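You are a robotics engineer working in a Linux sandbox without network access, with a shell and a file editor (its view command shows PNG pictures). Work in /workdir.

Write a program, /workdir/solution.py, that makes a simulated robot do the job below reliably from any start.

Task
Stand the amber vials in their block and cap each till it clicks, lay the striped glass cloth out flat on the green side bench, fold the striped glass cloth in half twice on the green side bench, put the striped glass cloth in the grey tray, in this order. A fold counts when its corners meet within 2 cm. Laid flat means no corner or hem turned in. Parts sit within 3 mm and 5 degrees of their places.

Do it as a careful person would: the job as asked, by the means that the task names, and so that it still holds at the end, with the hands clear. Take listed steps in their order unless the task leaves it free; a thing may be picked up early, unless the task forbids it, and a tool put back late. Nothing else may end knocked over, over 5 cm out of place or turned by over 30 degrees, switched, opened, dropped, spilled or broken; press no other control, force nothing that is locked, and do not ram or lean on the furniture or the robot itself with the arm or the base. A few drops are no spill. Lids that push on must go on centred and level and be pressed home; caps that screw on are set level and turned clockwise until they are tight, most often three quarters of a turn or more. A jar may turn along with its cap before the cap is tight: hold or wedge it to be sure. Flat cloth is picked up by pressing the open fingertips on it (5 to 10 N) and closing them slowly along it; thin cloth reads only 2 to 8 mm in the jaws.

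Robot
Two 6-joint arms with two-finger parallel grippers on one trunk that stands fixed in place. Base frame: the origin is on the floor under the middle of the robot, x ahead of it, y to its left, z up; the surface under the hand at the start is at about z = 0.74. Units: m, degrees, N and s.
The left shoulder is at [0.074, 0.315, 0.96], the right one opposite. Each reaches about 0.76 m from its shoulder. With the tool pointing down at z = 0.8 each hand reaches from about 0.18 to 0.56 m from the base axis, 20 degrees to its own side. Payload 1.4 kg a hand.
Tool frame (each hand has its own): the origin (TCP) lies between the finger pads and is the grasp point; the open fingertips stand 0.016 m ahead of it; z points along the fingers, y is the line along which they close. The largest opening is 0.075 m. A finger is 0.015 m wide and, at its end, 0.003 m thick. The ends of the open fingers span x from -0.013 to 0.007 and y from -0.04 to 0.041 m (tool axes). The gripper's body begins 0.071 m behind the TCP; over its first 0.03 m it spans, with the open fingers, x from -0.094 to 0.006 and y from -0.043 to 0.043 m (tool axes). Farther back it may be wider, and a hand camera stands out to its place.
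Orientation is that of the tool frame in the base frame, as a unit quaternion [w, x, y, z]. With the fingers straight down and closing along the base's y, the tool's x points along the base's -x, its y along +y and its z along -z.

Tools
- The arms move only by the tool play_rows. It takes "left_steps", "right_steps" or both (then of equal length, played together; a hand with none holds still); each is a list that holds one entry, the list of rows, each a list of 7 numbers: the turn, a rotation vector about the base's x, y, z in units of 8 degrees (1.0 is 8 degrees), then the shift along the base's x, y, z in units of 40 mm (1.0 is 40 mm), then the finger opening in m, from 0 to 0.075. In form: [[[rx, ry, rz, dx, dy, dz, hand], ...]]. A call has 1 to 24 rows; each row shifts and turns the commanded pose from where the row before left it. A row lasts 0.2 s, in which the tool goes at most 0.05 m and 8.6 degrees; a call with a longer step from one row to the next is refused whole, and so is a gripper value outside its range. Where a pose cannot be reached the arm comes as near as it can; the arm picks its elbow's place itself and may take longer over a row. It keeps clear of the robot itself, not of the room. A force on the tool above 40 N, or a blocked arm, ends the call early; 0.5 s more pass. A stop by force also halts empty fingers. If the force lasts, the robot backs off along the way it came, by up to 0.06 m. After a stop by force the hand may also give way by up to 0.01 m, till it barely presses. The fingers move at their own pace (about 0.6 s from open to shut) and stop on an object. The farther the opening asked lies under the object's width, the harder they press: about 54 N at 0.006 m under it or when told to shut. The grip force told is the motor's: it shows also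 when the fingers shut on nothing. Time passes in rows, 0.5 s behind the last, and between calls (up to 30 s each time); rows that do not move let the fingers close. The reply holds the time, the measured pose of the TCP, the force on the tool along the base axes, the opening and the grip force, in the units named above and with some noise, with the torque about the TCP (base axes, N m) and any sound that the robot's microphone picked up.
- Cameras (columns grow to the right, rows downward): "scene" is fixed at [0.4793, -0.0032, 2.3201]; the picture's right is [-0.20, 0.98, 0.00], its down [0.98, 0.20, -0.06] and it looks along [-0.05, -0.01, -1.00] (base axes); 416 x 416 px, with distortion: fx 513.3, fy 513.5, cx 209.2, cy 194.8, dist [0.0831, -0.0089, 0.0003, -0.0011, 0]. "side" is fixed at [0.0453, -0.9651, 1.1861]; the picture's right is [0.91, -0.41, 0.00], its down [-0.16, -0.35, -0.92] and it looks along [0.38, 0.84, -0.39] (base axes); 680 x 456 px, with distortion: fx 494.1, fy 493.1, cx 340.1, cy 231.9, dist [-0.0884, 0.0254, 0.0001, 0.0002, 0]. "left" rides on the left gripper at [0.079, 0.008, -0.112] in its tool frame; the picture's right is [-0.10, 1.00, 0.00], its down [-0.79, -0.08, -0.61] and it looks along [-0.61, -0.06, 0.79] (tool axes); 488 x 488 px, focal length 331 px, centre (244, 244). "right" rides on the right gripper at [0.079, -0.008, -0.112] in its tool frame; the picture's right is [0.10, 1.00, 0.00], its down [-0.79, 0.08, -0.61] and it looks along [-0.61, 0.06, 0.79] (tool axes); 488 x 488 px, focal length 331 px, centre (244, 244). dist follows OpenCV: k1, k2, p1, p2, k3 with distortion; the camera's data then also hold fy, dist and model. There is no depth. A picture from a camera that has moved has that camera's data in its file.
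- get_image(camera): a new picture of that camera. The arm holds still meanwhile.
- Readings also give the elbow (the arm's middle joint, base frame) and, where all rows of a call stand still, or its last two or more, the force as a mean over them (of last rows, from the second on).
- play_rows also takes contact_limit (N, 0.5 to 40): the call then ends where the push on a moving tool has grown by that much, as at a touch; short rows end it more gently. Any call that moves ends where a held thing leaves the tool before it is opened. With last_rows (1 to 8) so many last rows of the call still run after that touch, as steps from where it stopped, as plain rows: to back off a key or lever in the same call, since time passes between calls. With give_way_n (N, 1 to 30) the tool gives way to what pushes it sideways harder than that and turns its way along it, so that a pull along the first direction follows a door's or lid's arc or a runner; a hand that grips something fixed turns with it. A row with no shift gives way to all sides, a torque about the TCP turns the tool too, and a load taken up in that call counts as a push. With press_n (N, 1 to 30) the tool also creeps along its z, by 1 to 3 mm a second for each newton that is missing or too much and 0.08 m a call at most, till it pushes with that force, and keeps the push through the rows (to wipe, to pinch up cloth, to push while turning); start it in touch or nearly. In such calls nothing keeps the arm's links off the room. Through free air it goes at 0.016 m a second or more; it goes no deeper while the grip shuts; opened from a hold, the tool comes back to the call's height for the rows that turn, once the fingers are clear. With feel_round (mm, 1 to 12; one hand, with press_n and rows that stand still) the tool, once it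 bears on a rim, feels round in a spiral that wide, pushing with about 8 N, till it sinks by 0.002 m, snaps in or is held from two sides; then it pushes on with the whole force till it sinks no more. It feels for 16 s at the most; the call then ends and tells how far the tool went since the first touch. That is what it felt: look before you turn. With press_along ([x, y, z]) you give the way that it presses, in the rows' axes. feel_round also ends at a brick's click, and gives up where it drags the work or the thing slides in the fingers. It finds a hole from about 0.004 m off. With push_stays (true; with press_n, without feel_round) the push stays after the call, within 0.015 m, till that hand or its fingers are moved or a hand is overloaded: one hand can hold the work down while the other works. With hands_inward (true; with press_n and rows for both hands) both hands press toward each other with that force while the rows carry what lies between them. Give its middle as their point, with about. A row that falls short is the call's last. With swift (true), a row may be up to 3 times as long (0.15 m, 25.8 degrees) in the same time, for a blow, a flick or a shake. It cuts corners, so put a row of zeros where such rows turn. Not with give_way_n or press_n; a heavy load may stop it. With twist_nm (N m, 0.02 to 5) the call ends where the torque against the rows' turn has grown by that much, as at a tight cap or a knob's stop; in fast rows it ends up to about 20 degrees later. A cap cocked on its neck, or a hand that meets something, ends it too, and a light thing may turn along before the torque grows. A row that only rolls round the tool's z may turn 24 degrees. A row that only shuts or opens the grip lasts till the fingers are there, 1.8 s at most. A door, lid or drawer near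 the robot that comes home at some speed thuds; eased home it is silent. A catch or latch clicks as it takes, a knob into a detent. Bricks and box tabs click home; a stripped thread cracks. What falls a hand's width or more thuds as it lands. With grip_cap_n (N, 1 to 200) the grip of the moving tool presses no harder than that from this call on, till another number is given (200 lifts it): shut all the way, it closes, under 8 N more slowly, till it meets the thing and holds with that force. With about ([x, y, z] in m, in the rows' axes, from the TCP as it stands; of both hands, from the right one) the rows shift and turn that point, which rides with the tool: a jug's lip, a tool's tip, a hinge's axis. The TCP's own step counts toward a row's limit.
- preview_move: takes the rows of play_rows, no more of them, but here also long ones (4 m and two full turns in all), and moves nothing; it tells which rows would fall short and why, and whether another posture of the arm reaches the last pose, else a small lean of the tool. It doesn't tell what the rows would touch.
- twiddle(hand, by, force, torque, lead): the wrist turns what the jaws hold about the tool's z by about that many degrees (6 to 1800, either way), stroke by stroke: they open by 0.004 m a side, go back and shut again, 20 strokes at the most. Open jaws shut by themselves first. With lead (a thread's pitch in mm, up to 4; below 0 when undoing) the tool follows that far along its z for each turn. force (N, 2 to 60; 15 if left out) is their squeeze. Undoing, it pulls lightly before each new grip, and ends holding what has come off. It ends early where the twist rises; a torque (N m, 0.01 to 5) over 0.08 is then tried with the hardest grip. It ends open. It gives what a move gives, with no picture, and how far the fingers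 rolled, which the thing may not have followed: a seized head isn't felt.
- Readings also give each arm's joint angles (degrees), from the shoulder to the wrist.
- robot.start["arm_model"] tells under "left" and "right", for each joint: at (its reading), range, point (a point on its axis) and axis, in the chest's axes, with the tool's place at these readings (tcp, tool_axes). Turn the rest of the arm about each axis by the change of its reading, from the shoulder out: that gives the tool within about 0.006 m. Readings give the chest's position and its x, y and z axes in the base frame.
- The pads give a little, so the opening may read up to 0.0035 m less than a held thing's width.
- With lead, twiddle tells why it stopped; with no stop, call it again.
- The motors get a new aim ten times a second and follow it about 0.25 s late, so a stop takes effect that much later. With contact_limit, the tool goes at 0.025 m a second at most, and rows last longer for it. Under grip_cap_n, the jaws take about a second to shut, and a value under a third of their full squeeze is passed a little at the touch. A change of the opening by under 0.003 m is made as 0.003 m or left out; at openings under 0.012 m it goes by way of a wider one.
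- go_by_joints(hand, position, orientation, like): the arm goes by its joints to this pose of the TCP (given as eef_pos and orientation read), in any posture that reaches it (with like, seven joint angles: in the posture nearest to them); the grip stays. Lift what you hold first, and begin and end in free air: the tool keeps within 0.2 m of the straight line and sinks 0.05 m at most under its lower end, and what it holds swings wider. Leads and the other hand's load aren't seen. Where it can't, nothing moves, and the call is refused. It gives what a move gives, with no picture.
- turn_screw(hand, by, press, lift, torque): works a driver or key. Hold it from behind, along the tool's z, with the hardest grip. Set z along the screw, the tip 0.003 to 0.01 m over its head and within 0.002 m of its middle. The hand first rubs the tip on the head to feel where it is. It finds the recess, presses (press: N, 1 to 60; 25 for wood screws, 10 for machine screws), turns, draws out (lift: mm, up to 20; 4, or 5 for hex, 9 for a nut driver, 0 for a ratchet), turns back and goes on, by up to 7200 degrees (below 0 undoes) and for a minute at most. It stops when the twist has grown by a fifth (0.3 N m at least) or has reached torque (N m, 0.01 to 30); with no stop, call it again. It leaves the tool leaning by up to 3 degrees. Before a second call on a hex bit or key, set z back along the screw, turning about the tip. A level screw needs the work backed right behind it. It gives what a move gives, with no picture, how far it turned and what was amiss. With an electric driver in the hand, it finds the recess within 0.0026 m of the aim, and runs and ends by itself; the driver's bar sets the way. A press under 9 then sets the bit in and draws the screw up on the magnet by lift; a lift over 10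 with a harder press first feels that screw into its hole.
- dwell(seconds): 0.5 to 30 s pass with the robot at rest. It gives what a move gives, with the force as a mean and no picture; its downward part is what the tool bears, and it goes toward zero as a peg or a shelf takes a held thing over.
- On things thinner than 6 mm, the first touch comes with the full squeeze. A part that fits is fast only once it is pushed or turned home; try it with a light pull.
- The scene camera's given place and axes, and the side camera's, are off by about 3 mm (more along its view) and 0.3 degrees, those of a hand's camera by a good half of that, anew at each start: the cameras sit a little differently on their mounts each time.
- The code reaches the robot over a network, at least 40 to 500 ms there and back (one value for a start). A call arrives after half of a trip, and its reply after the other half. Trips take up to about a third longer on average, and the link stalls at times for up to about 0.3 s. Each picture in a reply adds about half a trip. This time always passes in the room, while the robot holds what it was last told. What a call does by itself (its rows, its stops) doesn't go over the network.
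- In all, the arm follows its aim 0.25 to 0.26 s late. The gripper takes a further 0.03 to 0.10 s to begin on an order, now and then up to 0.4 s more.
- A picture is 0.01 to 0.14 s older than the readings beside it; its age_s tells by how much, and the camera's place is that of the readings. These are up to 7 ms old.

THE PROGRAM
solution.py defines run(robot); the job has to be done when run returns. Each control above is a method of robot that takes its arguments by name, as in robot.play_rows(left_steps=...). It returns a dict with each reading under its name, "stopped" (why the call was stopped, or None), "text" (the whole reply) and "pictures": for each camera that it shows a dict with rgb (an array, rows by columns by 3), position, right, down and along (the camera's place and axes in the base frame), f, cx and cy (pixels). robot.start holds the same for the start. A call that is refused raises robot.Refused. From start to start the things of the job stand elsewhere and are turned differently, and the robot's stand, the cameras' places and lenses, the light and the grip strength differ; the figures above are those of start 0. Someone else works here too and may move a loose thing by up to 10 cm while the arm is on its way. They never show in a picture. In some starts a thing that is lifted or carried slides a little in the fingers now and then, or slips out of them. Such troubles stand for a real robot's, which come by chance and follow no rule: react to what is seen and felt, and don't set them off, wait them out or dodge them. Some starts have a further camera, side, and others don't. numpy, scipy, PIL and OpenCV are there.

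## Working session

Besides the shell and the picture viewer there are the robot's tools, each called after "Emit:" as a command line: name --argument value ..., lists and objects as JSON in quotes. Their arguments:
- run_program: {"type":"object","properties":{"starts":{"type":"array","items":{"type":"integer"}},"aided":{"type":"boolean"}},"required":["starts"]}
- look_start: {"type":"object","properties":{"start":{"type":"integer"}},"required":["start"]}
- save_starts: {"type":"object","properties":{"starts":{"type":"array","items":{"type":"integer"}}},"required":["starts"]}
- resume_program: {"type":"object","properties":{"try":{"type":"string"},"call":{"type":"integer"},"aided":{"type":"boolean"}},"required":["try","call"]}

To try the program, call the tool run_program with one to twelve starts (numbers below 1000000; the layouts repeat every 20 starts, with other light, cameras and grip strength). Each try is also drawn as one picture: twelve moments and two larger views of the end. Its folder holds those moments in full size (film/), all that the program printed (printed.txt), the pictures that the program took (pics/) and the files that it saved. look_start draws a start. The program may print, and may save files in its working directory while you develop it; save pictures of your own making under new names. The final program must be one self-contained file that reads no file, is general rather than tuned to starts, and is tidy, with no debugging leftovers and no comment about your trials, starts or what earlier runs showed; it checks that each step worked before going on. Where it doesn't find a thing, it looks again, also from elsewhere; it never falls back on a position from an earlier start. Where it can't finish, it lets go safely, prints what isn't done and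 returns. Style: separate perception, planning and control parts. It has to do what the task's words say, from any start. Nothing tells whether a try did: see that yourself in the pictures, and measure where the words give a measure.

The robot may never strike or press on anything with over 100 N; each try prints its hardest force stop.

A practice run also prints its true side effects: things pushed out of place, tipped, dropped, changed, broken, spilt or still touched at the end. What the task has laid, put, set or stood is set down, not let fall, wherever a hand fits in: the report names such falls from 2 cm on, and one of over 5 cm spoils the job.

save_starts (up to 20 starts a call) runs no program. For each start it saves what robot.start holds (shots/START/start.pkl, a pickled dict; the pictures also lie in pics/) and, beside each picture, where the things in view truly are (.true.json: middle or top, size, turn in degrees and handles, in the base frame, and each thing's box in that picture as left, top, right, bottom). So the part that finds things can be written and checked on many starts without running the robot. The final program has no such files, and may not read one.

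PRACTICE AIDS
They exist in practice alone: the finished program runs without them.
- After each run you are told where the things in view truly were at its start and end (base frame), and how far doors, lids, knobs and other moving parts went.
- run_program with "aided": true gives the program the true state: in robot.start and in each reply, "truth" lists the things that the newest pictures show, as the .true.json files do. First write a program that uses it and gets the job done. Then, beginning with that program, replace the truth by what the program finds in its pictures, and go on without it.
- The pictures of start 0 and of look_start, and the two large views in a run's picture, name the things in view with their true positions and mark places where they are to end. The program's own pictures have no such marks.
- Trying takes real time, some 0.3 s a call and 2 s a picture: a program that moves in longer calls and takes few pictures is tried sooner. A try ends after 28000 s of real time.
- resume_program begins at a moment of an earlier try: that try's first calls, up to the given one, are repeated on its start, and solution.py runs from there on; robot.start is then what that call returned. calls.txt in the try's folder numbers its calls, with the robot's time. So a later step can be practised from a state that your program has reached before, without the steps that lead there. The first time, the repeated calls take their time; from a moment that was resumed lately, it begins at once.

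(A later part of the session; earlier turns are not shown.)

```bash
cd /workdir; cat src/b_ucloth.py; cat dev/dry.py; cat dev/e16.py; cat dev/e14.py
```

```text
# =====================================================================================================
# Perception: the cloth
# =====================================================================================================

CLOTH_LENGTH, CLOTH_WIDTH, STRIPE_WIDTH, STRIPE_PITCH = 0.474, 0.336, 0.009, 0.056
VIAL_TOP = BLOCK_TOP + 0.04


def heap_posts(views, survey):
    """The crumpled cloth as posts: the largest patch where no picture shows the bare bench or a landmark."""
    near, y = survey.bench.pose[0], survey.block.pose[1]
    plan = Plan((near + 0.01, y - 0.7), (near + BENCH_DEPTH - 0.01, y + 0.1), 0.008)
    levels = np.array([greenness(view, plan.pixels(view, BENCH_Z + 0.004)) for view in views])
    mask = np.any(levels < 0.4, axis=0) & ~np.any(levels > 0.6, axis=0)
    mask &= ~survey.block.covers(plan.xy, BLOCK_SIZE, 0.015) & ~survey.tray.covers(plan.xy, TRAY_SIZE, 0.02)
    depth = ndimage.distance_transform_edt(largest(ndimage.binary_opening(mask, iterations=2))) * plan.cell
    return [(*plan.xy[i, j], 0.004, BENCH_Z + min(1.2 * depth[i, j], 0.07)) for i, j in np.argwhere(depth > 0)
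            if depth[i, j] < 0.02 or i % 2 == j % 2 == 0]


def shows_cloth(view, in_tray):
    """Per pixel, 1 on the cloth and 0 on the green bench and on dark things; the tray differs by its cool colour."""
    levels = [1 - view.green / view.bench_green, view.light - view.bench_light + 1.7]
    return np.clip(np.min(levels + [(view.red + view.amber + 0.05) / 0.1] * in_tray, axis=0), 0, 1)


def prism(points, top):
    return np.array([at_height(point, z) for point in points for z in (BENCH_Z, top)])


def hide_vials(view, block):
    for centre in block.placed(hole_centres()):
        view.hide(prism(circle(CAP.radius, 8)[0] + centre, VIAL_TOP), 2)


class ClothMap:
    """The cloth seen from above, pieced together from pictures. If strict, any one picture can rule a place out."""

    def __init__(self, views, survey, strict=False, in_tray=False):
        near, block, tray, self.survey = survey.bench.pose[0], survey.block, survey.tray, survey
        plan = self.plan = Plan((near + 0.002, max(survey.ends[0], -0.8)), (near + BENCH_DEPTH - 0.01, min(survey.ends[1], 0.8)), 0.002)
        z, weights, layers = BENCH_Z + (0.008 if in_tray else 0.002), [], []
        for view in map(copy.copy, views):
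            view.clear = view.clear.copy()
            hide_vials(view, block)
            view.hide(prism(block.placed(rectangle(BLOCK_SIZE, 0, 1.0, 0)[0]), BLOCK_TOP), 2)
            if not in_tray:
                view.hide(prism(tray.placed(rectangle(TRAY_SIZE, 0, 1.0, 0.008)[0]), TRAY_TOP), 2)
            inside = cv2.distanceTransform(np.pad(view.clear, 1).astype(np.uint8), cv2.DIST_L2, 3)[1:-1, 1:-1]
            images = np.dstack([inside, shows_cloth(view, in_tray), view.red]).astype(np.float32)
            seen = cv2.remap(images, plan.pixels(view, z).astype(np.float32), None, cv2.INTER_LINEAR)
            height, spread = view.position[2] - z, np.sum((plan.xy - view.position[:2]) ** 2, axis=-1)
            weights.append(np.clip(seen[..., 0] / 15 - 0.07, 0, 1) ** 2 * height ** 6 / (height ** 2 + spread) ** 5)
            layers.append(np.moveaxis(seen[..., 1:], -1, 0))
        weights, layers = np.array(weights), np.array(layers)
        self.known = weights.max(axis=0) > 0
        self.cover, self.red = np.sum(weights[:, None] * layers, axis=0) / np.maximum(weights.sum(axis=0), 1e-12)
        if strict:
            self.cover = np.where(weights > 0, layers[:, 0], 1).min(axis=0) * self.known
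        solid = ndimage.binary_dilation(ndimage.binary_erosion(self.cover > 0.5, iterations=3), iterations=10)
        labels, count = ndimage.label(ndimage.binary_opening(solid & (self.cover > 0.5)))
        striped = np.bincount(labels[self.red > 0.25], minlength=count + 2)[1:]
        self.mask = ndimage.binary_fill_holes(labels == striped.argmax() + 1) & (striped.max() > 60)
        self.cells = np.pad(plan.xy[self.mask], ((0, 0), (0, 1)), constant_values=BENCH_Z)
        self.area = len(self.cells) * plan.cell ** 2 / (CLOTH_LENGTH * CLOTH_WIDTH)
        rims = cv2.findContours(self.mask.astype(np.uint8), cv2.RETR_EXTERNAL, cv2.CHAIN_APPROX_NONE)[0]
        self.outline = np.array([plan.point(index[::-1]) for rim in rims for index in rim[:, 0]]).reshape(-1, 3)

    def at(self, layer, points):
        return ndimage.map_coordinates(layer.astype(np.float32), self.plan.index(points).T, order=1)

    def found(self):
        return self.area > 0.03

    def unseen_rim(self):
        """The points of the outline beyond which the pictures show nothing."""
        rim, survey = self.outline, self.survey
        beside = survey.tray.covers(rim, TRAY_SIZE, 0.02) | survey.block.covers(rim, BLOCK_SIZE, 0.025)
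        return rim[(self.at(ndimage.binary_dilation(~self.known, iterations=2), rim) > 0.5) & ~beside]

    def inward(self, point, radius=0.05):
        """The direction from a point of the outline into the cloth."""
        return unit(self.cells[np.linalg.norm(self.cells - point, axis=1) < radius].mean(axis=0) - point)

    @cached_property
    def tips(self):
        """The places where the outline turns sharply outward or touches its hull."""
        rim = self.outline
        back, on = (unit_rows(np.roll(rim, shift, axis=0) - rim) for shift in (11, -11))
        hollow = self.at(self.mask, rim + 0.008 * unit_rows(back + on)) < 0.5
        sharpness = np.sum(back * on, axis=1) - 2 * hollow + np.linspace(0, 1e-6, len(rim))
        numbers = list(np.nonzero((sharpness > -0.7) & (sharpness == ndimage.maximum_filter1d(sharpness, 25, mode="wrap")))[0])
        for point in cv2.approxPolyDP(cv2.convexHull(rim[:, :2].astype(np.float32)), 0.008, True)[:, 0]:
            distances = np.linalg.norm(rim[:, :2] - point, axis=1)
            numbers += [distances.argmin()] * bool(distances[numbers].min(initial=1.0) > 0.03)
        return [Tip(self, number) for number in numbers]

    @cached_property
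    def stripes(self):
        """The points that lie on stripes, and the stripes' bearings there."""
        slope = np.gradient(ndimage.gaussian_filter(np.clip(self.red, 0, 0.6), 1.0))
        doubled = ndimage.gaussian_filter((slope[0] + 1j * slope[1]) ** 2, 2.5)
        on = self.mask & (self.red > 0.25)
        return self.cells[on[self.mask]], np.degrees(np.angle(-doubled[on])) / 2

    def shows_hem(self, start, end, inward):
        """How much of the strip along this line has only stripes that run along it, as beside a long edge on top."""
        (points, bearings), length = self.stripes, norm(end - start)
        share, depth = (points - start) @ (end - start) / length ** 2, (points - start) @ inward
        parallel, strip = np.abs(wrap(2 * (bearings - bearing(end - start)))) < 50, (depth > -0.015) & (depth < 0.08)
        one_stripe = STRIPE_WIDTH * 0.14 * length / self.plan.cell ** 2
        good, bad = (np.histogram(share[strip & which], 6, (0.08, 0.92))[0] / one_stripe for which in (parallel, ~parallel))
        return np.mean((good > 0.45) & (bad < np.maximum(0.35, 0.6 * good))) - 0.5 * bad.mean()

    def span(self, point, way, reach=0.35):
        """How far back and how far on the line through a point of the cloth stays on it."""
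        steps = np.arange(-reach, reach, 0.0005)
        cover = np.where(ndimage.binary_erosion(self.mask, iterations=2), 1, self.cover)
        return steps[np.nonzero(largest(self.at(cover, point + steps[:, None] * way) > 0.5) | (np.abs(steps) < 0.0004))[0][[0, -1]]]


class Tip:
    """A place where the outline sticks out, and how well it matches a corner of the cloth that lies open."""

    def __init__(self, seen, number):
        rim = np.roll(seen.outline, -number, axis=0)
        self.point, self.inward, self.match = rim[0], seen.inward(rim[0]), 0.0
        self.long = self.short = self.red_hem = None
        legs = [part[:np.argmax(far > 0.055)][4:] for part in (rim, rim[::-1]) for far in [np.linalg.norm(part - rim[0], axis=1)]]
        if min(map(len, legs)) < 8:
            return
        middles = [leg.mean(axis=0) for leg in legs]
        ways = [unit(np.linalg.svd(leg - middle)[2][0]) for leg, middle in zip(legs, middles)]
        ways = [way * np.sign(way @ (middle - rim[0])) for way, middle in zip(ways, middles)]
        skew = abs(np.degrees(np.arcsin(np.clip(ways[0] @ ways[1], -1, 1))))
        if skew > 35 or unit(ways[0] + ways[1]) @ self.inward < 0.5:
            return
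        vertex = middles[0] + ways[0] * np.linalg.lstsq(np.column_stack([ways[0], -ways[1]]), middles[1] - middles[0], rcond=None)[0][0]
        crooked = max(np.std(np.cross(leg, way)[:, 2]) for leg, way in zip(legs, ways))
        u, v = (grid.reshape(-1, 1) for grid in np.meshgrid(np.arange(0.006, 0.056, 0.004), np.arange(0.002, 0.072, 0.002)))
        fits = []
        for long, red_hem, shift in np.ndindex(2, 2, 3):
            first = (STRIPE_PITCH - STRIPE_WIDTH / 2, STRIPE_WIDTH / 2)[red_hem] + 0.003 * (shift - 1)
            stripes = np.exp(-(((v[:, 0] - first + STRIPE_PITCH / 2) % STRIPE_PITCH - STRIPE_PITCH / 2) / 0.005) ** 2) * (red_hem | (v[:, 0] > 0.02))
            red = np.clip(seen.at(seen.red, vertex + u * ways[long] + v * ways[1 - long]), 0.1, 0.5)
            fits.append((np.corrcoef(stripes, red + 1e-9 * u[:, 0])[0, 1], long, red_hem))
        likeness, long, red_hem = max(fits)
        self.long, self.short, self.red_hem = ways[long], ways[1 - long], bool(red_hem)
        self.match = likeness - max(skew - 10, 0) / 100 - 100 * max(crooked - 0.0012, 0) - 25 * max(norm(vertex - rim[0]) - 0.005, 0)
        if self.is_corner():
            self.inward = unit(self.long + self.short)

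    def is_corner(self):
        return self.match > 0.55


class Quad:
    """The cloth's outline as four corners: near left, near right, far right and far left."""

    def __init__(self, seen):
        self.seen, rim = seen, seen.outline
        points, bearings = seen.stripes
        turn = np.degrees(np.angle(np.exp(4j * np.radians(bearings)).sum())) / 4
        self.ahead, self.left = direction(turn), direction(turn + 90)
        self.stripes_across = np.mean(np.abs(wrap(2 * (bearings - turn))) > 90) > 0.5
        numbers = [int(np.argmax(rim @ direction(turn + angle))) for angle in (135, 225, 315, 45)]
        self.corners = rim[numbers]
        self.centre = self.corners.mean(axis=0)
        self.sides = np.linalg.norm(np.roll(self.corners, -1, axis=0) - self.corners, axis=1)
        self.size = np.ptp(rim @ self.ahead), np.ptp(rim @ self.left)
        self.matches = np.array([max((tip.match for tip in seen.tips if norm(tip.point - corner) < 0.015), default=0.0)
                                 for corner in self.corners])
        chords = self.corners[:, :2].astype(np.float32)
        offsets = np.array([-cv2.pointPolygonTest(chords, (float(x), float(y)), True) for x, y, _ in rim])
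        self.bulge, self.dent = offsets.max(), -offsets.min()

    def crease_line(self):
        """Where the line that halves the cloth lengthwise meets the left and the right hem."""
        places = np.linspace(*self.seen.span(self.centre, self.left), 24)[1:-1]
        spans = np.array([self.seen.span(self.centre + place * self.left, self.ahead) for place in places])
        widths = spans[:, 1] - spans[:, 0]
        weights = np.exp(-(np.minimum(widths - np.percentile(widths, 75), 0) / 0.006) ** 2)
        system = np.vstack([np.column_stack([weights, weights * places]), (0, 0.08)])
        offset, slope = np.linalg.lstsq(system, np.r_[weights * spans.mean(axis=1), 0], rcond=None)[0]
        centre, way = self.centre + offset * self.ahead, unit(self.left + slope * self.ahead)
        return dict(zip(HANDS, centre + self.seen.span(centre, way)[::-1, None] * way))

    def end(self, side, share=0.5):
        """A point on the left (1) or right (-1) end, this share of the way from its far to its near corner, and the way inward."""
        near, far = self.corners[[0, 3] if side > 0 else [1, 2]]
        inward = unit(np.cross(near - far, UP)) * -side
        point = far + share * (near - far)
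        along = np.linspace(-0.02, 0.02, 5)[:, None] * unit(near - far)
        return point + (0.03 + np.median([self.seen.span(p + 0.03 * inward, inward)[0] for p in point + along])) * inward, inward

    def is_open(self):
        """Whether most of the cloth lies open, its long side from left to right."""
        return self.seen.area > 0.85 and self.stripes_across

    def is_flat(self):
        short = np.abs(self.sides - np.tile((CLOTH_LENGTH, CLOTH_WIDTH), 2)) / np.tile((0.025, 0.02), 2)
        return self.seen.area > 0.94 and short.max() < 1 and self.matches.min() > 0.55 and self.bulge < 0.015 and self.dent < 0.02

    def is_folded(self, times):
        """Whether the outline is that of the cloth folded in half so many times, with its corners together."""
        depth, width = CLOTH_WIDTH / 2, CLOTH_LENGTH / times
        excess = self.sides - np.tile((width, depth), 2)
        return self.stripes_across and -0.035 < excess.min() and excess.max() < 0.025 and self.bulge < 0.025
# kinematic dry run of the cloth primitives with a painted cloth
exec(open('/workdir/dev/rp.py').read())
import json,traceback
def truth(*a): pass
def show(*a): pass
def mark_places(*a): pass
exec(open('/workdir/dev/keep.py').read())
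def gap(P,o): return keep(M,P)
def vary(*a): pass
CAL=pickle.load(open('/workdir/runs/016_start4/cal.pkl','rb'))
class Bot:
    class Refused(Exception): pass
    def __init__(s):
        s.start=CAL['start']; s.r=dict(s.start); s.r['t']=0; s.M={h:ArmModel(s.start,h) for h in HANDS}; s.poly=None; s.W=None; s.bad=[]; s.taut=.55; globals()['M']=s.M; s.gap=(999,''); s.trunk=(999,''); s.lean=0
    def play_rows(s,**k):
        r=s.r=dict(s.r,stopped=None,text=''); tr={}
        for h in HANDS:
            if h+'_steps' not in k: continue
            tr[h]=[]
            w,x,y,z=r[h+'_orientation']; Rm=Rotation.from_quat([x,y,z,w]).as_matrix(); p=np.array(r[h+'_eef_pos'])
            for row in k[h+'_steps'][0]:
                p=p+np.array(row[3:6])*.04; Rm=rot(np.radians(np.array(row[:3])*8))@Rm
                tr[h].append((p,Rm))
                if s.M[h].solve(p,Rm)[1]<-.3: s.bad.append((h,np.round(p,2).tolist(),round(s.M[h].solve(p,Rm)[1],1)))
            x,y,z,w=Rotation.from_matrix(Rm).as_quat(); r[h+'_orientation']=[w,x,y,z]; r[h+'_eef_pos']=p; r[h+'_opening']=max(row[6],.004)
        n=len(next(iter(tr.values())))
        for i in list(range(0,n,2))+[n-1]:
            P={h:tr[h][i] if h in tr else (np.array(r[h+'_eef_pos']),Rotation.from_quat(np.roll(r[h+'_orientation'],-1)).as_matrix()) for h in HANDS}
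            g=gap(P,max(r['left_opening'],r['right_opening'])); who='@'+'/'.join('%s%d'%(f.name[:4],f.lineno) for f in traceback.extract_stack() if 'e_ucloth' in f.filename)[-16:]+':%d/%d'%(i,n)
            s.gap=min(s.gap,(g[0],g[1]+who))
            for p,Rm in P.values():
                b=p-.245*Rm[:,2]; s.trunk=min(s.trunk,(int(1e3*np.hypot(b[0],max(abs(b[1])-.08,0))),who)); s.lean=max(s.lean,int(np.degrees(np.arccos(-Rm[2,2]))))
        r['t']+=.2*len(next(v for n,v in k.items() if 'steps' in n)[0])+.8
        return r
    def go_by_joints(s,**k): return s.r
    def get_image(s,camera):
        A=s.W.arms; m=A.model[camera]; p,Rm=A.read(camera); ax=Rm@m.seat[1]
        pic=dict(rgb=np.full((488,488,3),(110,150,118),np.uint8),position=p+Rm@m.seat[0],right=ax[:,0],down=ax[:,1],along=ax[:,2],f=331,cx=244,cy=244)
        v=HandView(pic,m,.075); (c,sx,sy,psi)=s.poly
        P=v.on_plane(np.stack(np.meshgrid(np.arange(488),np.arange(488)),-1),.742)-c; P=P@rot([0,0,np.radians(psi)]); ins=(abs(P[...,0])<sx/2)&(abs(P[...,1])<sy/2)
        pic['rgb'][ins]=(200,190,180); pic['rgb'][ins&((P[...,0]+sx/2)%.056<.009)]=(160,50,45)
        return dict(s.r,pictures={camera:pic})
def setup(k):
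    T=json.load(open(glob.glob('/workdir/shots/%d/**/*scene*.true.json'%k,recursive=True)[0])); T=T if isinstance(T,list) else T.get('things',T)
    g=lambda n:[t for t in T if n in t['name']][-1]; c=lambda t:np.array(t.get('centre',t.get('top')))
    B=Bot(); W=B.W=Workplace(B); S=W.survey=Survey(W.models); b,t=g('block'),g('tray')
    turn=lambda t:np.radians(([v for n,v in t.items() if 'turn' in n or 'yaw' in n][0]+90+90)%180-90)
    S.bench.put((c(b)[0]-.2,0,0)); S.block.put((*c(b)[:2],turn(b))); S.tray.put((*c(t)[:2],turn(t))); S.ends=(c(b)[1]-1.08,1)
    Mover.find=lambda s:None
    return B,W,ClothWork(W)
def attempt(B,name,f):
    B.bad=[]; t=B.r['t']; B.gap=(999,''); B.trunk=(999,''); B.lean=0
    try: f(); res=''
    except Trouble as e: res='TROUBLE %s'%e
    except Exception: res=traceback.format_exc()[-600:]
    return ' %s %ds g%d%s t%d%s l%d %s%s'%(name,B.r['t']-t,*(B.gap if B.gap[0]<12 else (B.gap[0],'')),*(B.trunk if B.trunk[0]<195 else (B.trunk[0],'')),B.lean,res,B.bad[:1] or '')
if __name__=='__main__':
  for k in [int(a) for a in sys.argv[1:]]:
    B,W,C=setup(k); out=[]
    def lookq(c,sx,sy,psi=None): B.poly=(c,sx,sy,C.slant if psi is None else psi); return Quad(C.look())
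    ap=C.tips.apart; C.tips.apart=lambda:min(ap(),B.taut)
    def act(kind,c,sx,sy,taut=9,side=0):
        m=lookq(c,sx,sy).seen; B.taut=taut
        G=single_grasps(m,W.models,held[-1]) if kind=='hang' else far_grasps(m) if kind=='pair' else [g for g in edge_grasps(m) if g.side==side]
        ch=plan_grasp(W.models,C.room(),G,[])
        if ch is None: raise Trouble('no grasp %d'%len(G))
        held.append(C.hang(ch[1]) if kind=='hang' else C.spread_by(*ch)); B.taut=9
    out.append(attempt(B,'room',C.make_room)); held=[None]
    for v in range(int(os.environ.get('N',1))):
        OPT.update(speed=(.12,.28)[v],swing=v)
        out.append(attempt(B,'hang',lambda:act('hang',C.spot(),.18,.4)))
        out.append(attempt(B,'diag',lambda:act('pair',C.spot(),.336,.474,.55)))
        for n in (1,-1): out.append(attempt(B,'edge%d'%n,lambda:act('edge',C.spot(),.336,.474,.43,n)))
    out.append(attempt(B,'f1',lambda:C.fold(lookq(C.spot(),.336,.474),1)))
    def after(d,sx,sy):
        a,b=(C.tips.place(h)[:3] for h in HANDS); psi=bearing(a-b)-90; return lookq(at_height((a+b)/2,.74)+d*direction(psi),sx,sy,psi)
    out.append(attempt(B,'f2',lambda:C.fold(after(.11,.237,.336),2)))
    out.append(attempt(B,'stow',lambda:C.stow(after(.08,.168,.237))))
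    out.append(attempt(B,'back',lambda:(C.tray.put_back(),C.block.put_back())))
    print(k,'mid %.2f'%C.centre[1],'|'.join(out),flush=True)
import os,traceback
START=int(os.getcwd().split('start')[-1].split('_')[0]) if 'start' in os.getcwd() else 0
RNG=np.random.default_rng(START)
class Late(Exception): pass
def now(): return [l[2]['t'] for l in _R[0].log if l[2].get('t') is not None][-1]
def vary(tag,g):
    if now()>LIMIT: raise Late()
    v=int(RNG.integers(3)); OPT.update(speed=(.12,.28,.28)[v],swing=int(v==2))
    note('V',tag,dict(v=v,side=int(g.side),merit=round(float(g.merit),1),m=[round(float(t.match),2) for t in g.tips.values()]))
LIMIT=620
_views=ClothWork.views
def wall_error(v,S):
    rgb=v.rgb[:400,255:285].astype(float).mean(1); g=ndimage.uniform_filter1d(rgb[:,1]/(rgb[:,0]+rgb[:,2]+1)*2,3); rows=np.nonzero(g[:370]>(np.percentile(g,85)+np.median(g[345:365]))/2)[0]
    if not len(rows): return 0
    ray=v.axes@vec(26/331,(rows[-1]-244)/331,1); return np.degrees(np.arctan2(ray[0],-ray[2])-np.arctan2(S.bench.pose[0]+.6-v.position[0],v.position[2]-.74))
def views(s,targets,distance=.42):
    V=_views(s,targets,distance)
    if len(V)==2 and targets['left'][0]<s.centre[0]:
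        for i,h in enumerate(HANDS):
            e=wall_error(V[i],s.survey)
            if e<-2:
                e2=wall_error(s.arms.picture(h),s.survey); s.arms.hold({h:OPEN},rows=2); V[i]=s.arms.picture(h); note('WALL',h,'%.1f %.1f %.1f'%(e,e2,wall_error(V[i],s.survey)))
    return V
ClothWork.views=views
def go(R):
    W=Workplace(R); W.calibrate()
    k=START%12; OPT.update(hangs=1+k%2,second=(.06,.07)[k//2%2],stow=k//4%2,lean=(22,10)[k//3%2]); note('VIALS',OPT)
    C=ClothWork(W)
    try: C.make_room()
    except Trouble as e: note('TROUBLE room',e)
    note('ROOM',C.centre,C.slant,W.survey.tray.pose,W.survey.block.pose,now())
    def tray_look():
        c=at_height(W.survey.tray.pose,BENCH_Z); views=C.views({'right':c})+C.views({'right':c+.08*AHEAD})
        m=ClothMap(views,W.survey,in_tray=True); show(m,'tray',views)
        if m.found(): tell_quad(Quad(m))
    for round_ in range(5):
        try: q=C.spread()
        except (Late,Trouble):
            q=Quad(C.look())
            if not q.is_open(): return
        OPT.update(swing=0,fold_speed=float(RNG.choice([.12,.24])))
        for layers in (1,2):
            for attempt in range(3):
                try:
                    note('FOLD',layers,OPT['fold_speed']); C.fold(q,layers); ok=True
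                except Trouble as e: note('TROUBLE',e); C.let_go(); ok=False
                q=Quad(C.look()); tell_quad(q); note('  folded',q.is_folded(layers))
                if ok or not (q.is_open() if layers==1 else q.is_folded(1)): break
            if not ok: break
        if ok and (now()>LIMIT-260 or q.is_folded(2) and now()>LIMIT-400): break
        if now()>LIMIT: return
    for attempt in range(2):
        try:
            note('STOW'); C.stow(q); break
        except Trouble as e: note('TROUBLE',e); C.let_go(); q=Quad(C.look())
    tray_look()
    try: C.tray.put_back(); C.tips.park('right'); C.block.put_back()
    except Trouble as e: note('TROUBLE back',e)
    tray_look(); C.tips.park(*HANDS); truth('end')
RNG=np.random.default_rng(START)
class Late(Exception): pass
def now(): return _R[0].log[-1][2].get('t') or [l[2]['t'] for l in _R[0].log if l[2].get('t') is not None][-1]
def vary(tag):
    if now()>T0[0]+620: raise Late()
    OPT.update(along=int(RNG.integers(2)),unpinch=int(RNG.random()<.65),wide=float(RNG.choice([.04,.05])),taut=float(RNG.choice([.0,.012,.024])))
    if tag=='pair': OPT.update(side=int(RNG.choice([1,1,-1])),wide=.05)
    note('V',tag,{k:OPT[k] for k in ('along','unpinch','wide','side','taut')})
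T0=[0]
def go(R):
    import traceback
    W=Workplace(R); W.calibrate()
    try:
        V=VialWork(W); V.run(); note('VIALS',V.filled[VIAL],V.filled[CAP],V.unclicked,now())
    except Exception: note(traceback.format_exc())
    k=START%12; OPT.update(hangs=1+k%2,second=(.06,.07)[k//2%2],stow=k//4%2,lean=(30,15)[k//3%2]); note(OPT)
    T0[0]=now(); C=ClothWork(W)
    try: C.make_room()
    except Trouble as e: note('TROUBLE room',e)
    note('ROOM',C.near,C.middle,W.survey.tray.pose,W.survey.block.pose,now())
    try: q=C.spread(3)
    except (Late,Trouble):
        q=Quad(C.look())
        if not q.is_open(): return
    for layers in (1,2):
        for attempt in range(3):
            try:
                note('FOLD',layers); C.fold(q,layers); ok=True
            except Trouble as e: note('TROUBLE',e); C.let_go(); ok=False
            q=Quad(C.look()); tell_quad(q); note('  folded',q.is_folded(layers))
            if ok or not (q.is_open() if layers==1 else q.is_folded(1)): break
    for attempt in range(2):
        try:
            note('STOW'); C.stow(q); break
        except Trouble as e: note('TROUBLE',e); C.let_go(); q=Quad(C.look())
    def tray_look():
        c=at_height(W.survey.tray.pose,BENCH_Z); views=C.views({'right':c})+C.views({'right':c+.08*AHEAD})
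        m=ClothMap(views,W.survey,in_tray=True); show(m,'tray',views)
        if m.found(): tell_quad(Quad(m))
    tray_look()
    try: C.tray.put_back(); C.tips.park('right'); C.block.put_back()
    except Trouble as e: note('TROUBLE back',e)
    tray_look(); C.tips.park(*HANDS); truth('end')
```

```bash
cd /workdir; cat src/e_job.py
```

```text
# =====================================================================================================
# The job: getting to know the bench
# =====================================================================================================

CRUISE = BENCH_Z + 0.085


class Workplace:
    """The arms, and what is known of the bench."""

    def __init__(self, robot):
        self.arms = Arms(robot)
        self.models, self.survey, self.fixed_views = self.arms.model, None, []
        self.fixed_cameras = [name for name in ("scene", "side") if name in robot.start["pictures"]]

    def look(self, poses):
        poses = {hand: pose for hand, pose in poses.items() if pose is not None}
        if poses:
            self.arms.through([poses], speed=0.22)
        return [self.arms.picture(hand) for hand in poses]

    def lookouts(self, outward=45, heading=45):
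        return {hand: lookout(self.models[hand], outward, heading) for hand in HANDS}

    def find_landmarks(self, survey):
        views = self.fixed_views = [self.arms.picture(name) for name in self.fixed_cameras]
        for edge in map(find_bench_edge, views):
            if survey.bench.pose is None and edge is not None:
                survey.bench.put((edge, 0.0, 0.0))
        for mark, shape in ((survey.block, (BLOCK_SIZE, BLOCK_TOP, range(-30, 31, 10))),
                            (survey.tray, (TRAY_SIZE, TRAY_TOP - 0.01, range(-45, 46, 5)))):
            (score, pose), view = max(((find_box(view, *shape), view) for view in views), key=lambda match: match[0][0])
            if mark.pose is None and score > 0.6:
                mark.put(pose)
                mark.follow(view, (3, 2))
                mark.put(mark.pose)

    def take_survey(self):
        """Finds the landmarks, and the arms' errors from pictures of them. Tells whether all pictures agree."""
        survey = Survey(self.models)
        for outward, heading in ((45, 45), (0, 0), (-25, -35), (80, 80)):
            if outward < 80 or len(survey.landmarks()) < 3:
                survey.views += self.look(self.lookouts(outward, heading))
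            if len(survey.landmarks()) < 3:
                self.find_landmarks(survey)
        if len(survey.landmarks()) < 3:
            return False
        block, tray, close = at_height(survey.block.pose, BLOCK_TOP), at_height(survey.tray.pose, TRAY_TOP), []
        for turn, tilt, distance in ((0, -8, 0.26), (50, 5, 0.25), (0, 30, 0.28), (-50, 5, 0.25), (0, 5, 0.33)):
            close += self.look({"left": gaze(self.models["left"], block, distance, turn, tilt),
                                "right": gaze(self.models["right"], tray, distance + 0.13, -turn, tilt, 140)})
        survey.views += close
        for hand in HANDS:
            self.models[hand].errors[:] = ArmModel.USUAL
            survey.tips[hand] = find_fingertips(survey.views_of(hand))
            survey.align_wrist(hand)
        survey.adjust((18, 14, 10, 10, 6, 4, 3))
        survey.ends = find_bench_ends(survey.views + self.fixed_views, survey.bench.pose[0])
        self.survey, self.arms.goal = survey, {hand: self.arms.pose(hand) for hand in HANDS}
        shares = [(survey.block if view.model is self.models["left"] else survey.tray).agreement(view) for view in close]
        note("survey", np.round(shares, 2), survey.block.pose, survey.tray.pose, survey.bench.pose[0], survey.ends)
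        return min(shares) > 0.3

    def calibrate(self):
        if not any(self.take_survey() for _ in range(3)) and self.survey is None:
            raise Trouble("the bench, the block or the tray was not found")
        self.arms.through([{"right": self.lookouts()["right"]}])


# =====================================================================================================
# The job: vials and caps
# =====================================================================================================

HOLE_FLOOR, CAP_OVERLAP = BLOCK_TOP - 0.016, 0.010
HOLES = range(4)


class VialWork:
    """Stands the vials in the block and caps them."""

    def __init__(self, place):
        self.arms, self.survey, self.block = place.arms, place.survey, place.survey.block
        self.hand, self.model, self.parts = "left", place.models["left"], Parts(place.survey)
        self.filled, self.unclicked, self.held = {VIAL: set(), CAP: set()}, set(), None
        self.heap = heap_posts(self.survey.views + place.fixed_views, self.survey)
        for view in self.survey.views:
            self.parts.notice(view)

    def seat(self, kind, number):
        """Where the foot of a part is to end."""
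        z = HOLE_FLOOR + (VIAL.height - CAP_OVERLAP if kind is CAP else 0.0)
        return self.block.placed(at_height(hole_centres()[number], z))

    def room(self, but=None):
        slab = self.block.placed([(x, y, 0) for x in np.linspace(-0.019, 0.019, 4) for y in np.linspace(-0.079, 0.079, 14)])
        posts = [(x, y, 0.009, BLOCK_TOP) for x, y, _ in slab] + self.heap + self.parts.posts(but)
        posts += [(x, y, 0.008, TRAY_TOP) for x, y, _ in self.survey.tray.placed(rectangle(TRAY_SIZE, 0, 0.02, 0)[0])]
        posts += [(*self.seat(kind, number)[:2], kind.radius, self.seat(kind, number)[2] + kind.height)
                  for kind, numbers in self.filled.items() for number in numbers if number != but]
        return Room(posts, self.survey)

    def across(self):
        return float(np.degrees(self.block.pose[2]))

    def travel(self, p, R, jaws=None, grip=None):
        """Goes up, over and down to a pose, high enough for the hand and what it holds."""
        arms, hand = self.arms, self.hand
        (start, axes), cloud = arms.goal[hand], hand_cloud(self.model, OPEN)
        cloud = cloud if grip is None else np.vstack([cloud, grip.foot])
        height = CRUISE - min((cloud @ R[2]).min(), (cloud @ axes[2]).min())
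        jaws = arms.jaws[hand] if jaws is None else jaws
        stations = [(at_height(start, height), axes)] if start[2] < height - 0.002 else []
        stations += [(at_height(p, max(p[2], height)), R, jaws)] + ([(p, R, jaws)] if p[2] < height else [])
        if arms.through([{hand: station} for station in stations], speed=0.18):
            raise Trouble("the hand was stopped on its way")
        if grip is not None and arms.opening(hand) < 0.01:
            raise Trouble("the %s was lost" % grip.kind.name)

    def look_at(self, target, distance=0.33, turn=0.0, grip=None):
        pose = gaze(self.model, target, distance, turn, 10)
        if pose is not None:
            self.travel(*pose, OPEN if grip is None else None, grip)
        return self.arms.picture(self.hand)

    def hunt(self):
        """Looks round the block until all parts that are still wanted are known."""
        wanted = {kind: len(HOLES) - len(numbers) for kind, numbers in self.filled.items()}
        if all(len(self.parts.of(kind)) >= count for kind, count in wanted.items()):
            return
        scene, centre = self.arms.picture("scene"), at_height(self.block.pose, BENCH_Z)
        hints = [foot for kind in wanted for foot in self.parts.search(scene, kind)]
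        places = [centre + (x, y, 0) for x, y in ((0.2, 0.15), (0.2, -0.15), (0, -0.3), (-0.1, -0.1), (-0.1, 0.12), (0.05, 0.28))]
        for number, target in enumerate(hints + places):
            if all(len(self.parts.of(kind)) >= count for kind, count in wanted.items()):
                return
            if number >= len(hints) or all(norm(target - part.foot) > 0.025 for part in self.parts.items):
                self.parts.notice(self.look_at(target))

    def track_block(self, view):
        """Follows the block in a hand camera's picture. Tells whether it is still about where it was."""
        before, clear = (self.block.pose, self.block.rise), view.clear.copy()
        for number in self.filled[VIAL]:
            view.hide(VIAL.hull(self.seat(VIAL, number) + 0.004 * UP), 5)
        share, view.clear = self.block.follow(view, (8, 5, 3, 2), rise=0.001), clear
        note("  block", (self.block.pose - before[0]) * 1e3, "rise %.1f" % (self.block.rise * 1e3), "%.2f" % share)
        if share <= 0.55:
            self.block.pose, self.block.rise = before
        return share > 0.55

    def find_block(self, grip=None):
        """Looks for the block afresh."""
        before = self.block.pose
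        for turn in (0, 45, -45):
            view = self.look_at(at_height(self.block.pose, BLOCK_TOP), 0.36, turn, grip)
            score, pose = find_box(view, BLOCK_SIZE, BLOCK_TOP, np.degrees(before[2]) + np.arange(-80, 91, 5))
            self.block.pose = pose if score > 0.5 else before
            if self.track_block(view):
                return
        self.block.pose = before
        raise Trouble("the block was not found")

    def take(self, part, grip, heading):
        arms, hand, kind = self.arms, self.hand, part.kind
        note("take", kind.name, part.foot, "tilt %d heading %d" % (grip.tilt, heading))
        planned = part.foot
        self.travel(*grip.pose(part.foot + (CRUISE - BENCH_Z - grip.kind.height / 2) * UP, heading), OPEN)
        view = arms.picture(hand, border=4)
        if part not in self.parts.notice(view):
            self.parts.items = [other for other in self.parts.items if other is not part]
            dbg(view, [(kind, part.foot, UP)], 'gone')
            raise Trouble("the %s is not where it was" % kind.name)
        if norm(part.foot - planned) > 0.008:
            raise Trouble("the %s has moved" % kind.name)
        p, R = grip.pose(part.foot, heading)
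        arms.move(hand, p + (0.04 if kind is VIAL else 0.025) * UP, R, grip.wide, speed=0.1)
        arms.settle(hand, within=0.002)
        stopped = arms.move(hand, p + 0.004 * UP, speed=0.05)
        view = arms.picture(hand, border=2)
        foot, _, share = kind.fit(view, at_height(part.foot, BENCH_Z), spread=(0.004, 0.004, 0.0007, 0.001), reaches=(10, 6, 3, 2))
        note("  low", (part.foot - planned) * 1e3, (foot - part.foot) * 1e3, "%.2f" % share, truth_near(foot))
        if stopped or share < 0.4 or arms.pose(hand)[0][2] > p[2] + 0.011:
            dbg(view, [(kind, foot, UP)], 'low')
            raise Trouble("the fingers did not get round the %s" % kind.name)
        arms.move(hand, *grip.pose(foot, heading), speed=0.03)
        arms.settle(hand, within=0.0012)
        p, R = arms.pose(hand)
        arms.hold({hand: 2 * kind.radius - 0.008}, rows=2)
        arms.hold({hand: 0.0})
        self.parts.items.remove(part)
        if abs(arms.opening(hand) + 0.001 - 2 * kind.radius) > 0.003:
            raise Trouble("the fingers did not close on the %s" % kind.name)
        grip.foot, self.held = R.T @ (foot - p) * (1, 0, 1), grip

    def let_go(self, grip):
        self.arms.relax(self.hand)
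        self.arms.hold({self.hand: grip.loose}, rows=2)
        self.held = None
        self.arms.shift(self.hand, (0.03 if grip.kind is VIAL else 0.02) * UP, speed=0.05)

    def set_aside(self, grip):
        """Stands the held part on a free spot of the bench."""
        spot = free_spot(self.model, grip, self.room())
        if spot is None:
            raise Trouble("there is no room for the " + grip.kind.name)
        foot, heading = spot
        note("aside", foot, heading)
        self.travel(*grip.pose(foot + 0.02 * UP, heading), grip=grip)
        grip.see(self.arms.picture(self.hand, border=2))
        self.arms.move(self.hand, *grip.pose(foot + 0.006 * UP, heading), speed=0.04)
        self.arms.move(self.hand, *grip.pose(foot - 0.004 * UP, heading), speed=0.02)
        self.let_go(grip)
        self.parts.items.append(Part(grip.kind, foot, 0.3))

    def fetch(self, kind, number):
        """Picks up the nearest loose part for this hole. One that takes a steep hand is first brought nearer."""
        self.hunt()
        if not self.parts.of(kind):
            raise Trouble("no %s was found" % kind.name)
        part = min(self.parts.of(kind), key=lambda part: self.model.distance(part.foot))
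        room, seat = self.room(part), self.seat(kind, number)
        cost, grip, heading = plan_pick(self.model, kind, part.foot, room, seat, self.across())
        easy = plan_pick(self.model, kind, seat, self.room(number), None, None)[1]
        if grip is None or easy is not None and grip.tilt > max(20, easy.tilt + 10):
            cost, grip, heading = plan_pick(self.model, kind, part.foot, room, None, None)
            if grip is None:
                raise Trouble("a %s is out of reach" % kind.name)
            self.take(part, grip, heading)
            self.set_aside(grip)
            return None
        self.take(part, grip, heading)
        return grip

    def line_up(self, grip, number):
        """Brings the held part close over its seat. Gives the seat as it is seen from there, and the heading."""
        arms, hand, kind = self.arms, self.hand, grip.kind
        seat, heights = self.seat(kind, number), [0.06, 0.024] if kind is VIAL else [0.042, 0.026]
        for attempt in range(7):
            cost, heading = grip.best_heading(self.model, seat, grip.loose, self.room(number), self.across())
            if cost > 9:
                break
            pose = grip.pose(seat + heights[0] * UP, heading)
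            if len(heights) > 1:
                self.travel(*pose, grip=grip)
            elif arms.move(hand, *pose, speed=0.06) or arms.settle(hand):
                raise Trouble("the hand was stopped over the block")
            view = arms.picture(hand, border=2)
            if not grip.see(view):
                dbg(view, [(kind, *grip.placed(view.tool))], 'unseen')
                break
            found = self.track_block(view)
            dbg(view, [(kind, *grip.placed(view.tool))], 'up', self.block)
            if not found:
                self.find_block(grip)
                seat, heights = self.seat(kind, number), [0.06, heights[-1]]
                continue
            seat = self.seat(kind, number)
            if kind is CAP:
                foot, _, share = VIAL.fit(view, self.seat(VIAL, number), spread=(0.001, 0.001, 0.0005, 0.001), above=0.025)
                note("  mouth", (foot - self.seat(VIAL, number)) * 1e3, "%.2f" % share)
                seat = at_height(foot, seat[2])
            foot, axis = grip.placed(view.tool)
            note("  miss", (foot - seat) * 1e3)
            if len(heights) == 1 and norm((foot - seat)[:2]) < 0.0012 + 0.0003 * attempt and axis[2] > np.cos(0.03):
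                return seat, heading
            heights = heights[-1:]
        raise Trouble("the %s could not be lined up" % kind.name)

    def height(self, grip, seat):
        return grip.placed(self.arms.pose(self.hand))[0][2] - seat[2]

    def lower(self, grip, number, entered):
        """Lowers the held part till it is less than this high over its seat, feeling for the way in."""
        arms, hand = self.arms, self.hand
        for offset in (0.0, -0.0015, 0.0015):
            seat, heading = self.line_up(grip, number)
            seat = seat + offset * direction(heading)
            arms.move(hand, *grip.pose(seat + (entered - 0.004) * UP, heading), speed=0.02)
            note("  down %.1f" % (self.height(grip, seat) * 1e3))
            if self.height(grip, seat) < entered:
                arms.move(hand, *grip.pose(seat - 0.003 * UP, heading), speed=0.02)
            if self.height(grip, seat) > 0.005 and arms.opening(hand) > 0.01:
                arms.feel_down(hand, 6)
            note("  IN %.1f" % (self.height(grip, seat) * 1e3))
            if arms.opening(hand) < 0.01:
                raise Trouble("the %s was lost" % grip.kind.name)
            if self.height(grip, seat) < 0.005:
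                return
            arms.relax(hand)
            arms.shift(hand, 0.015 * UP, speed=0.04)
        raise Trouble("the %s did not go in" % grip.kind.name)

    def press_till_click(self, most):
        """Presses down harder and harder. Tells whether the cap clicked."""
        arms, hand = self.arms, self.hand
        z, force, clicked = arms.pose(hand)[0][2], 0.0, False
        while not clicked and force < most and arms.pose(hand)[0][2] > z - 0.008:
            stopped, force = arms.push({hand: -4.0 * UP}, rows=3), force + 4.0
            clicked = "snap" in arms.heard or "click" in arms.heard
            if stopped:
                return clicked
        note("  pressed", force, clicked, (arms.pose(hand)[0][2] - z) * 1e3, arms.force(hand))
        return clicked

    def thumb(self, number, heading, tilt):
        """Presses a cap home with the shut fingertips."""
        arms, hand, R = self.arms, self.hand, tool_axes(heading, tilt)
        p = self.seat(CAP, number) + CAP.height * UP - R @ vec(0.005 * np.sign(tilt), 0, 0.016)
        arms.hold({hand: 0.006}, rows=3)
        arms.move(hand, p + 0.008 * UP, R, speed=0.04)
        arms.settle(hand)
        arms.move(hand, p - 0.001 * UP, R, speed=0.02)
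        clicked = self.press_till_click(32)
        arms.relax(hand)
        arms.shift(hand, 0.02 * UP, speed=0.05)
        return clicked

    def place(self, kind, number):
        grip = self.fetch(kind, number)
        if grip is None:
            return
        self.lower(grip, number, 0.0125 if kind is VIAL else 0.0065)
        clicked = kind is VIAL or self.press_till_click(24)
        self.let_go(grip)
        self.filled[kind].add(number)
        if not clicked and not self.thumb(number, bearing(-self.arms.goal[self.hand][1][:, 0]), grip.tilt):
            self.unclicked.add(number)

    def recover(self):
        """After a step that did not work: stands what is held on the bench, and lifts the hand."""
        arms, hand = self.arms, self.hand
        if self.held is not None and arms.opening(hand) > 0.01:
            self.set_aside(self.held)
        self.held = None
        arms.hold({hand: max(arms.jaws[hand], 0.04)}, rows=2)
        p, R = arms.pose(hand)
        arms.move(hand, at_height(p, max(p[2], CRUISE + 0.02)), R, speed=0.08)

    def inspect(self, kind):
        """Checks in pictures that the holes have this part; those that have not count as empty again."""
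        missing = set(self.filled[kind])
        for turn in (0, 35, -35):
            self.find_block()
            centre = at_height(self.block.pose, BLOCK_TOP)
            view = self.look_at(centre, 0.24, self.across() - self.model.radial(centre) + turn)
            self.track_block(view)
            for number in sorted(missing):
                seat = self.seat(kind, number)
                foot, _, share = kind.fit(view, seat, spread=(0.001, 0.001, 0.002, 0.001), above=0.018 if kind is VIAL else -1.0)
                note("inspect", kind.name, number, (foot - seat) * 1e3, "%.2f" % share)
                if share > 0.5 and norm(foot - seat) < 0.0035:
                    missing.remove(number)
            if not missing:
                break
        self.filled[kind] -= missing

    def waiting(self, kind):
        return sorted((set(HOLES) if kind is VIAL else self.filled[VIAL]) - self.filled[kind])

    def run(self):
        for kind in (VIAL, CAP):
            for _ in range(18):
                if not self.waiting(kind):
                    break
                try:
                    self.place(kind, self.waiting(kind)[0])
                    if not self.waiting(kind):
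                        self.inspect(kind)
                except Trouble as trouble:
                    note("TROUBLE", trouble, self.arms.opening(self.hand))
                    dbg(self.arms.picture(self.hand), [], 'trouble')
                    self.recover()
```

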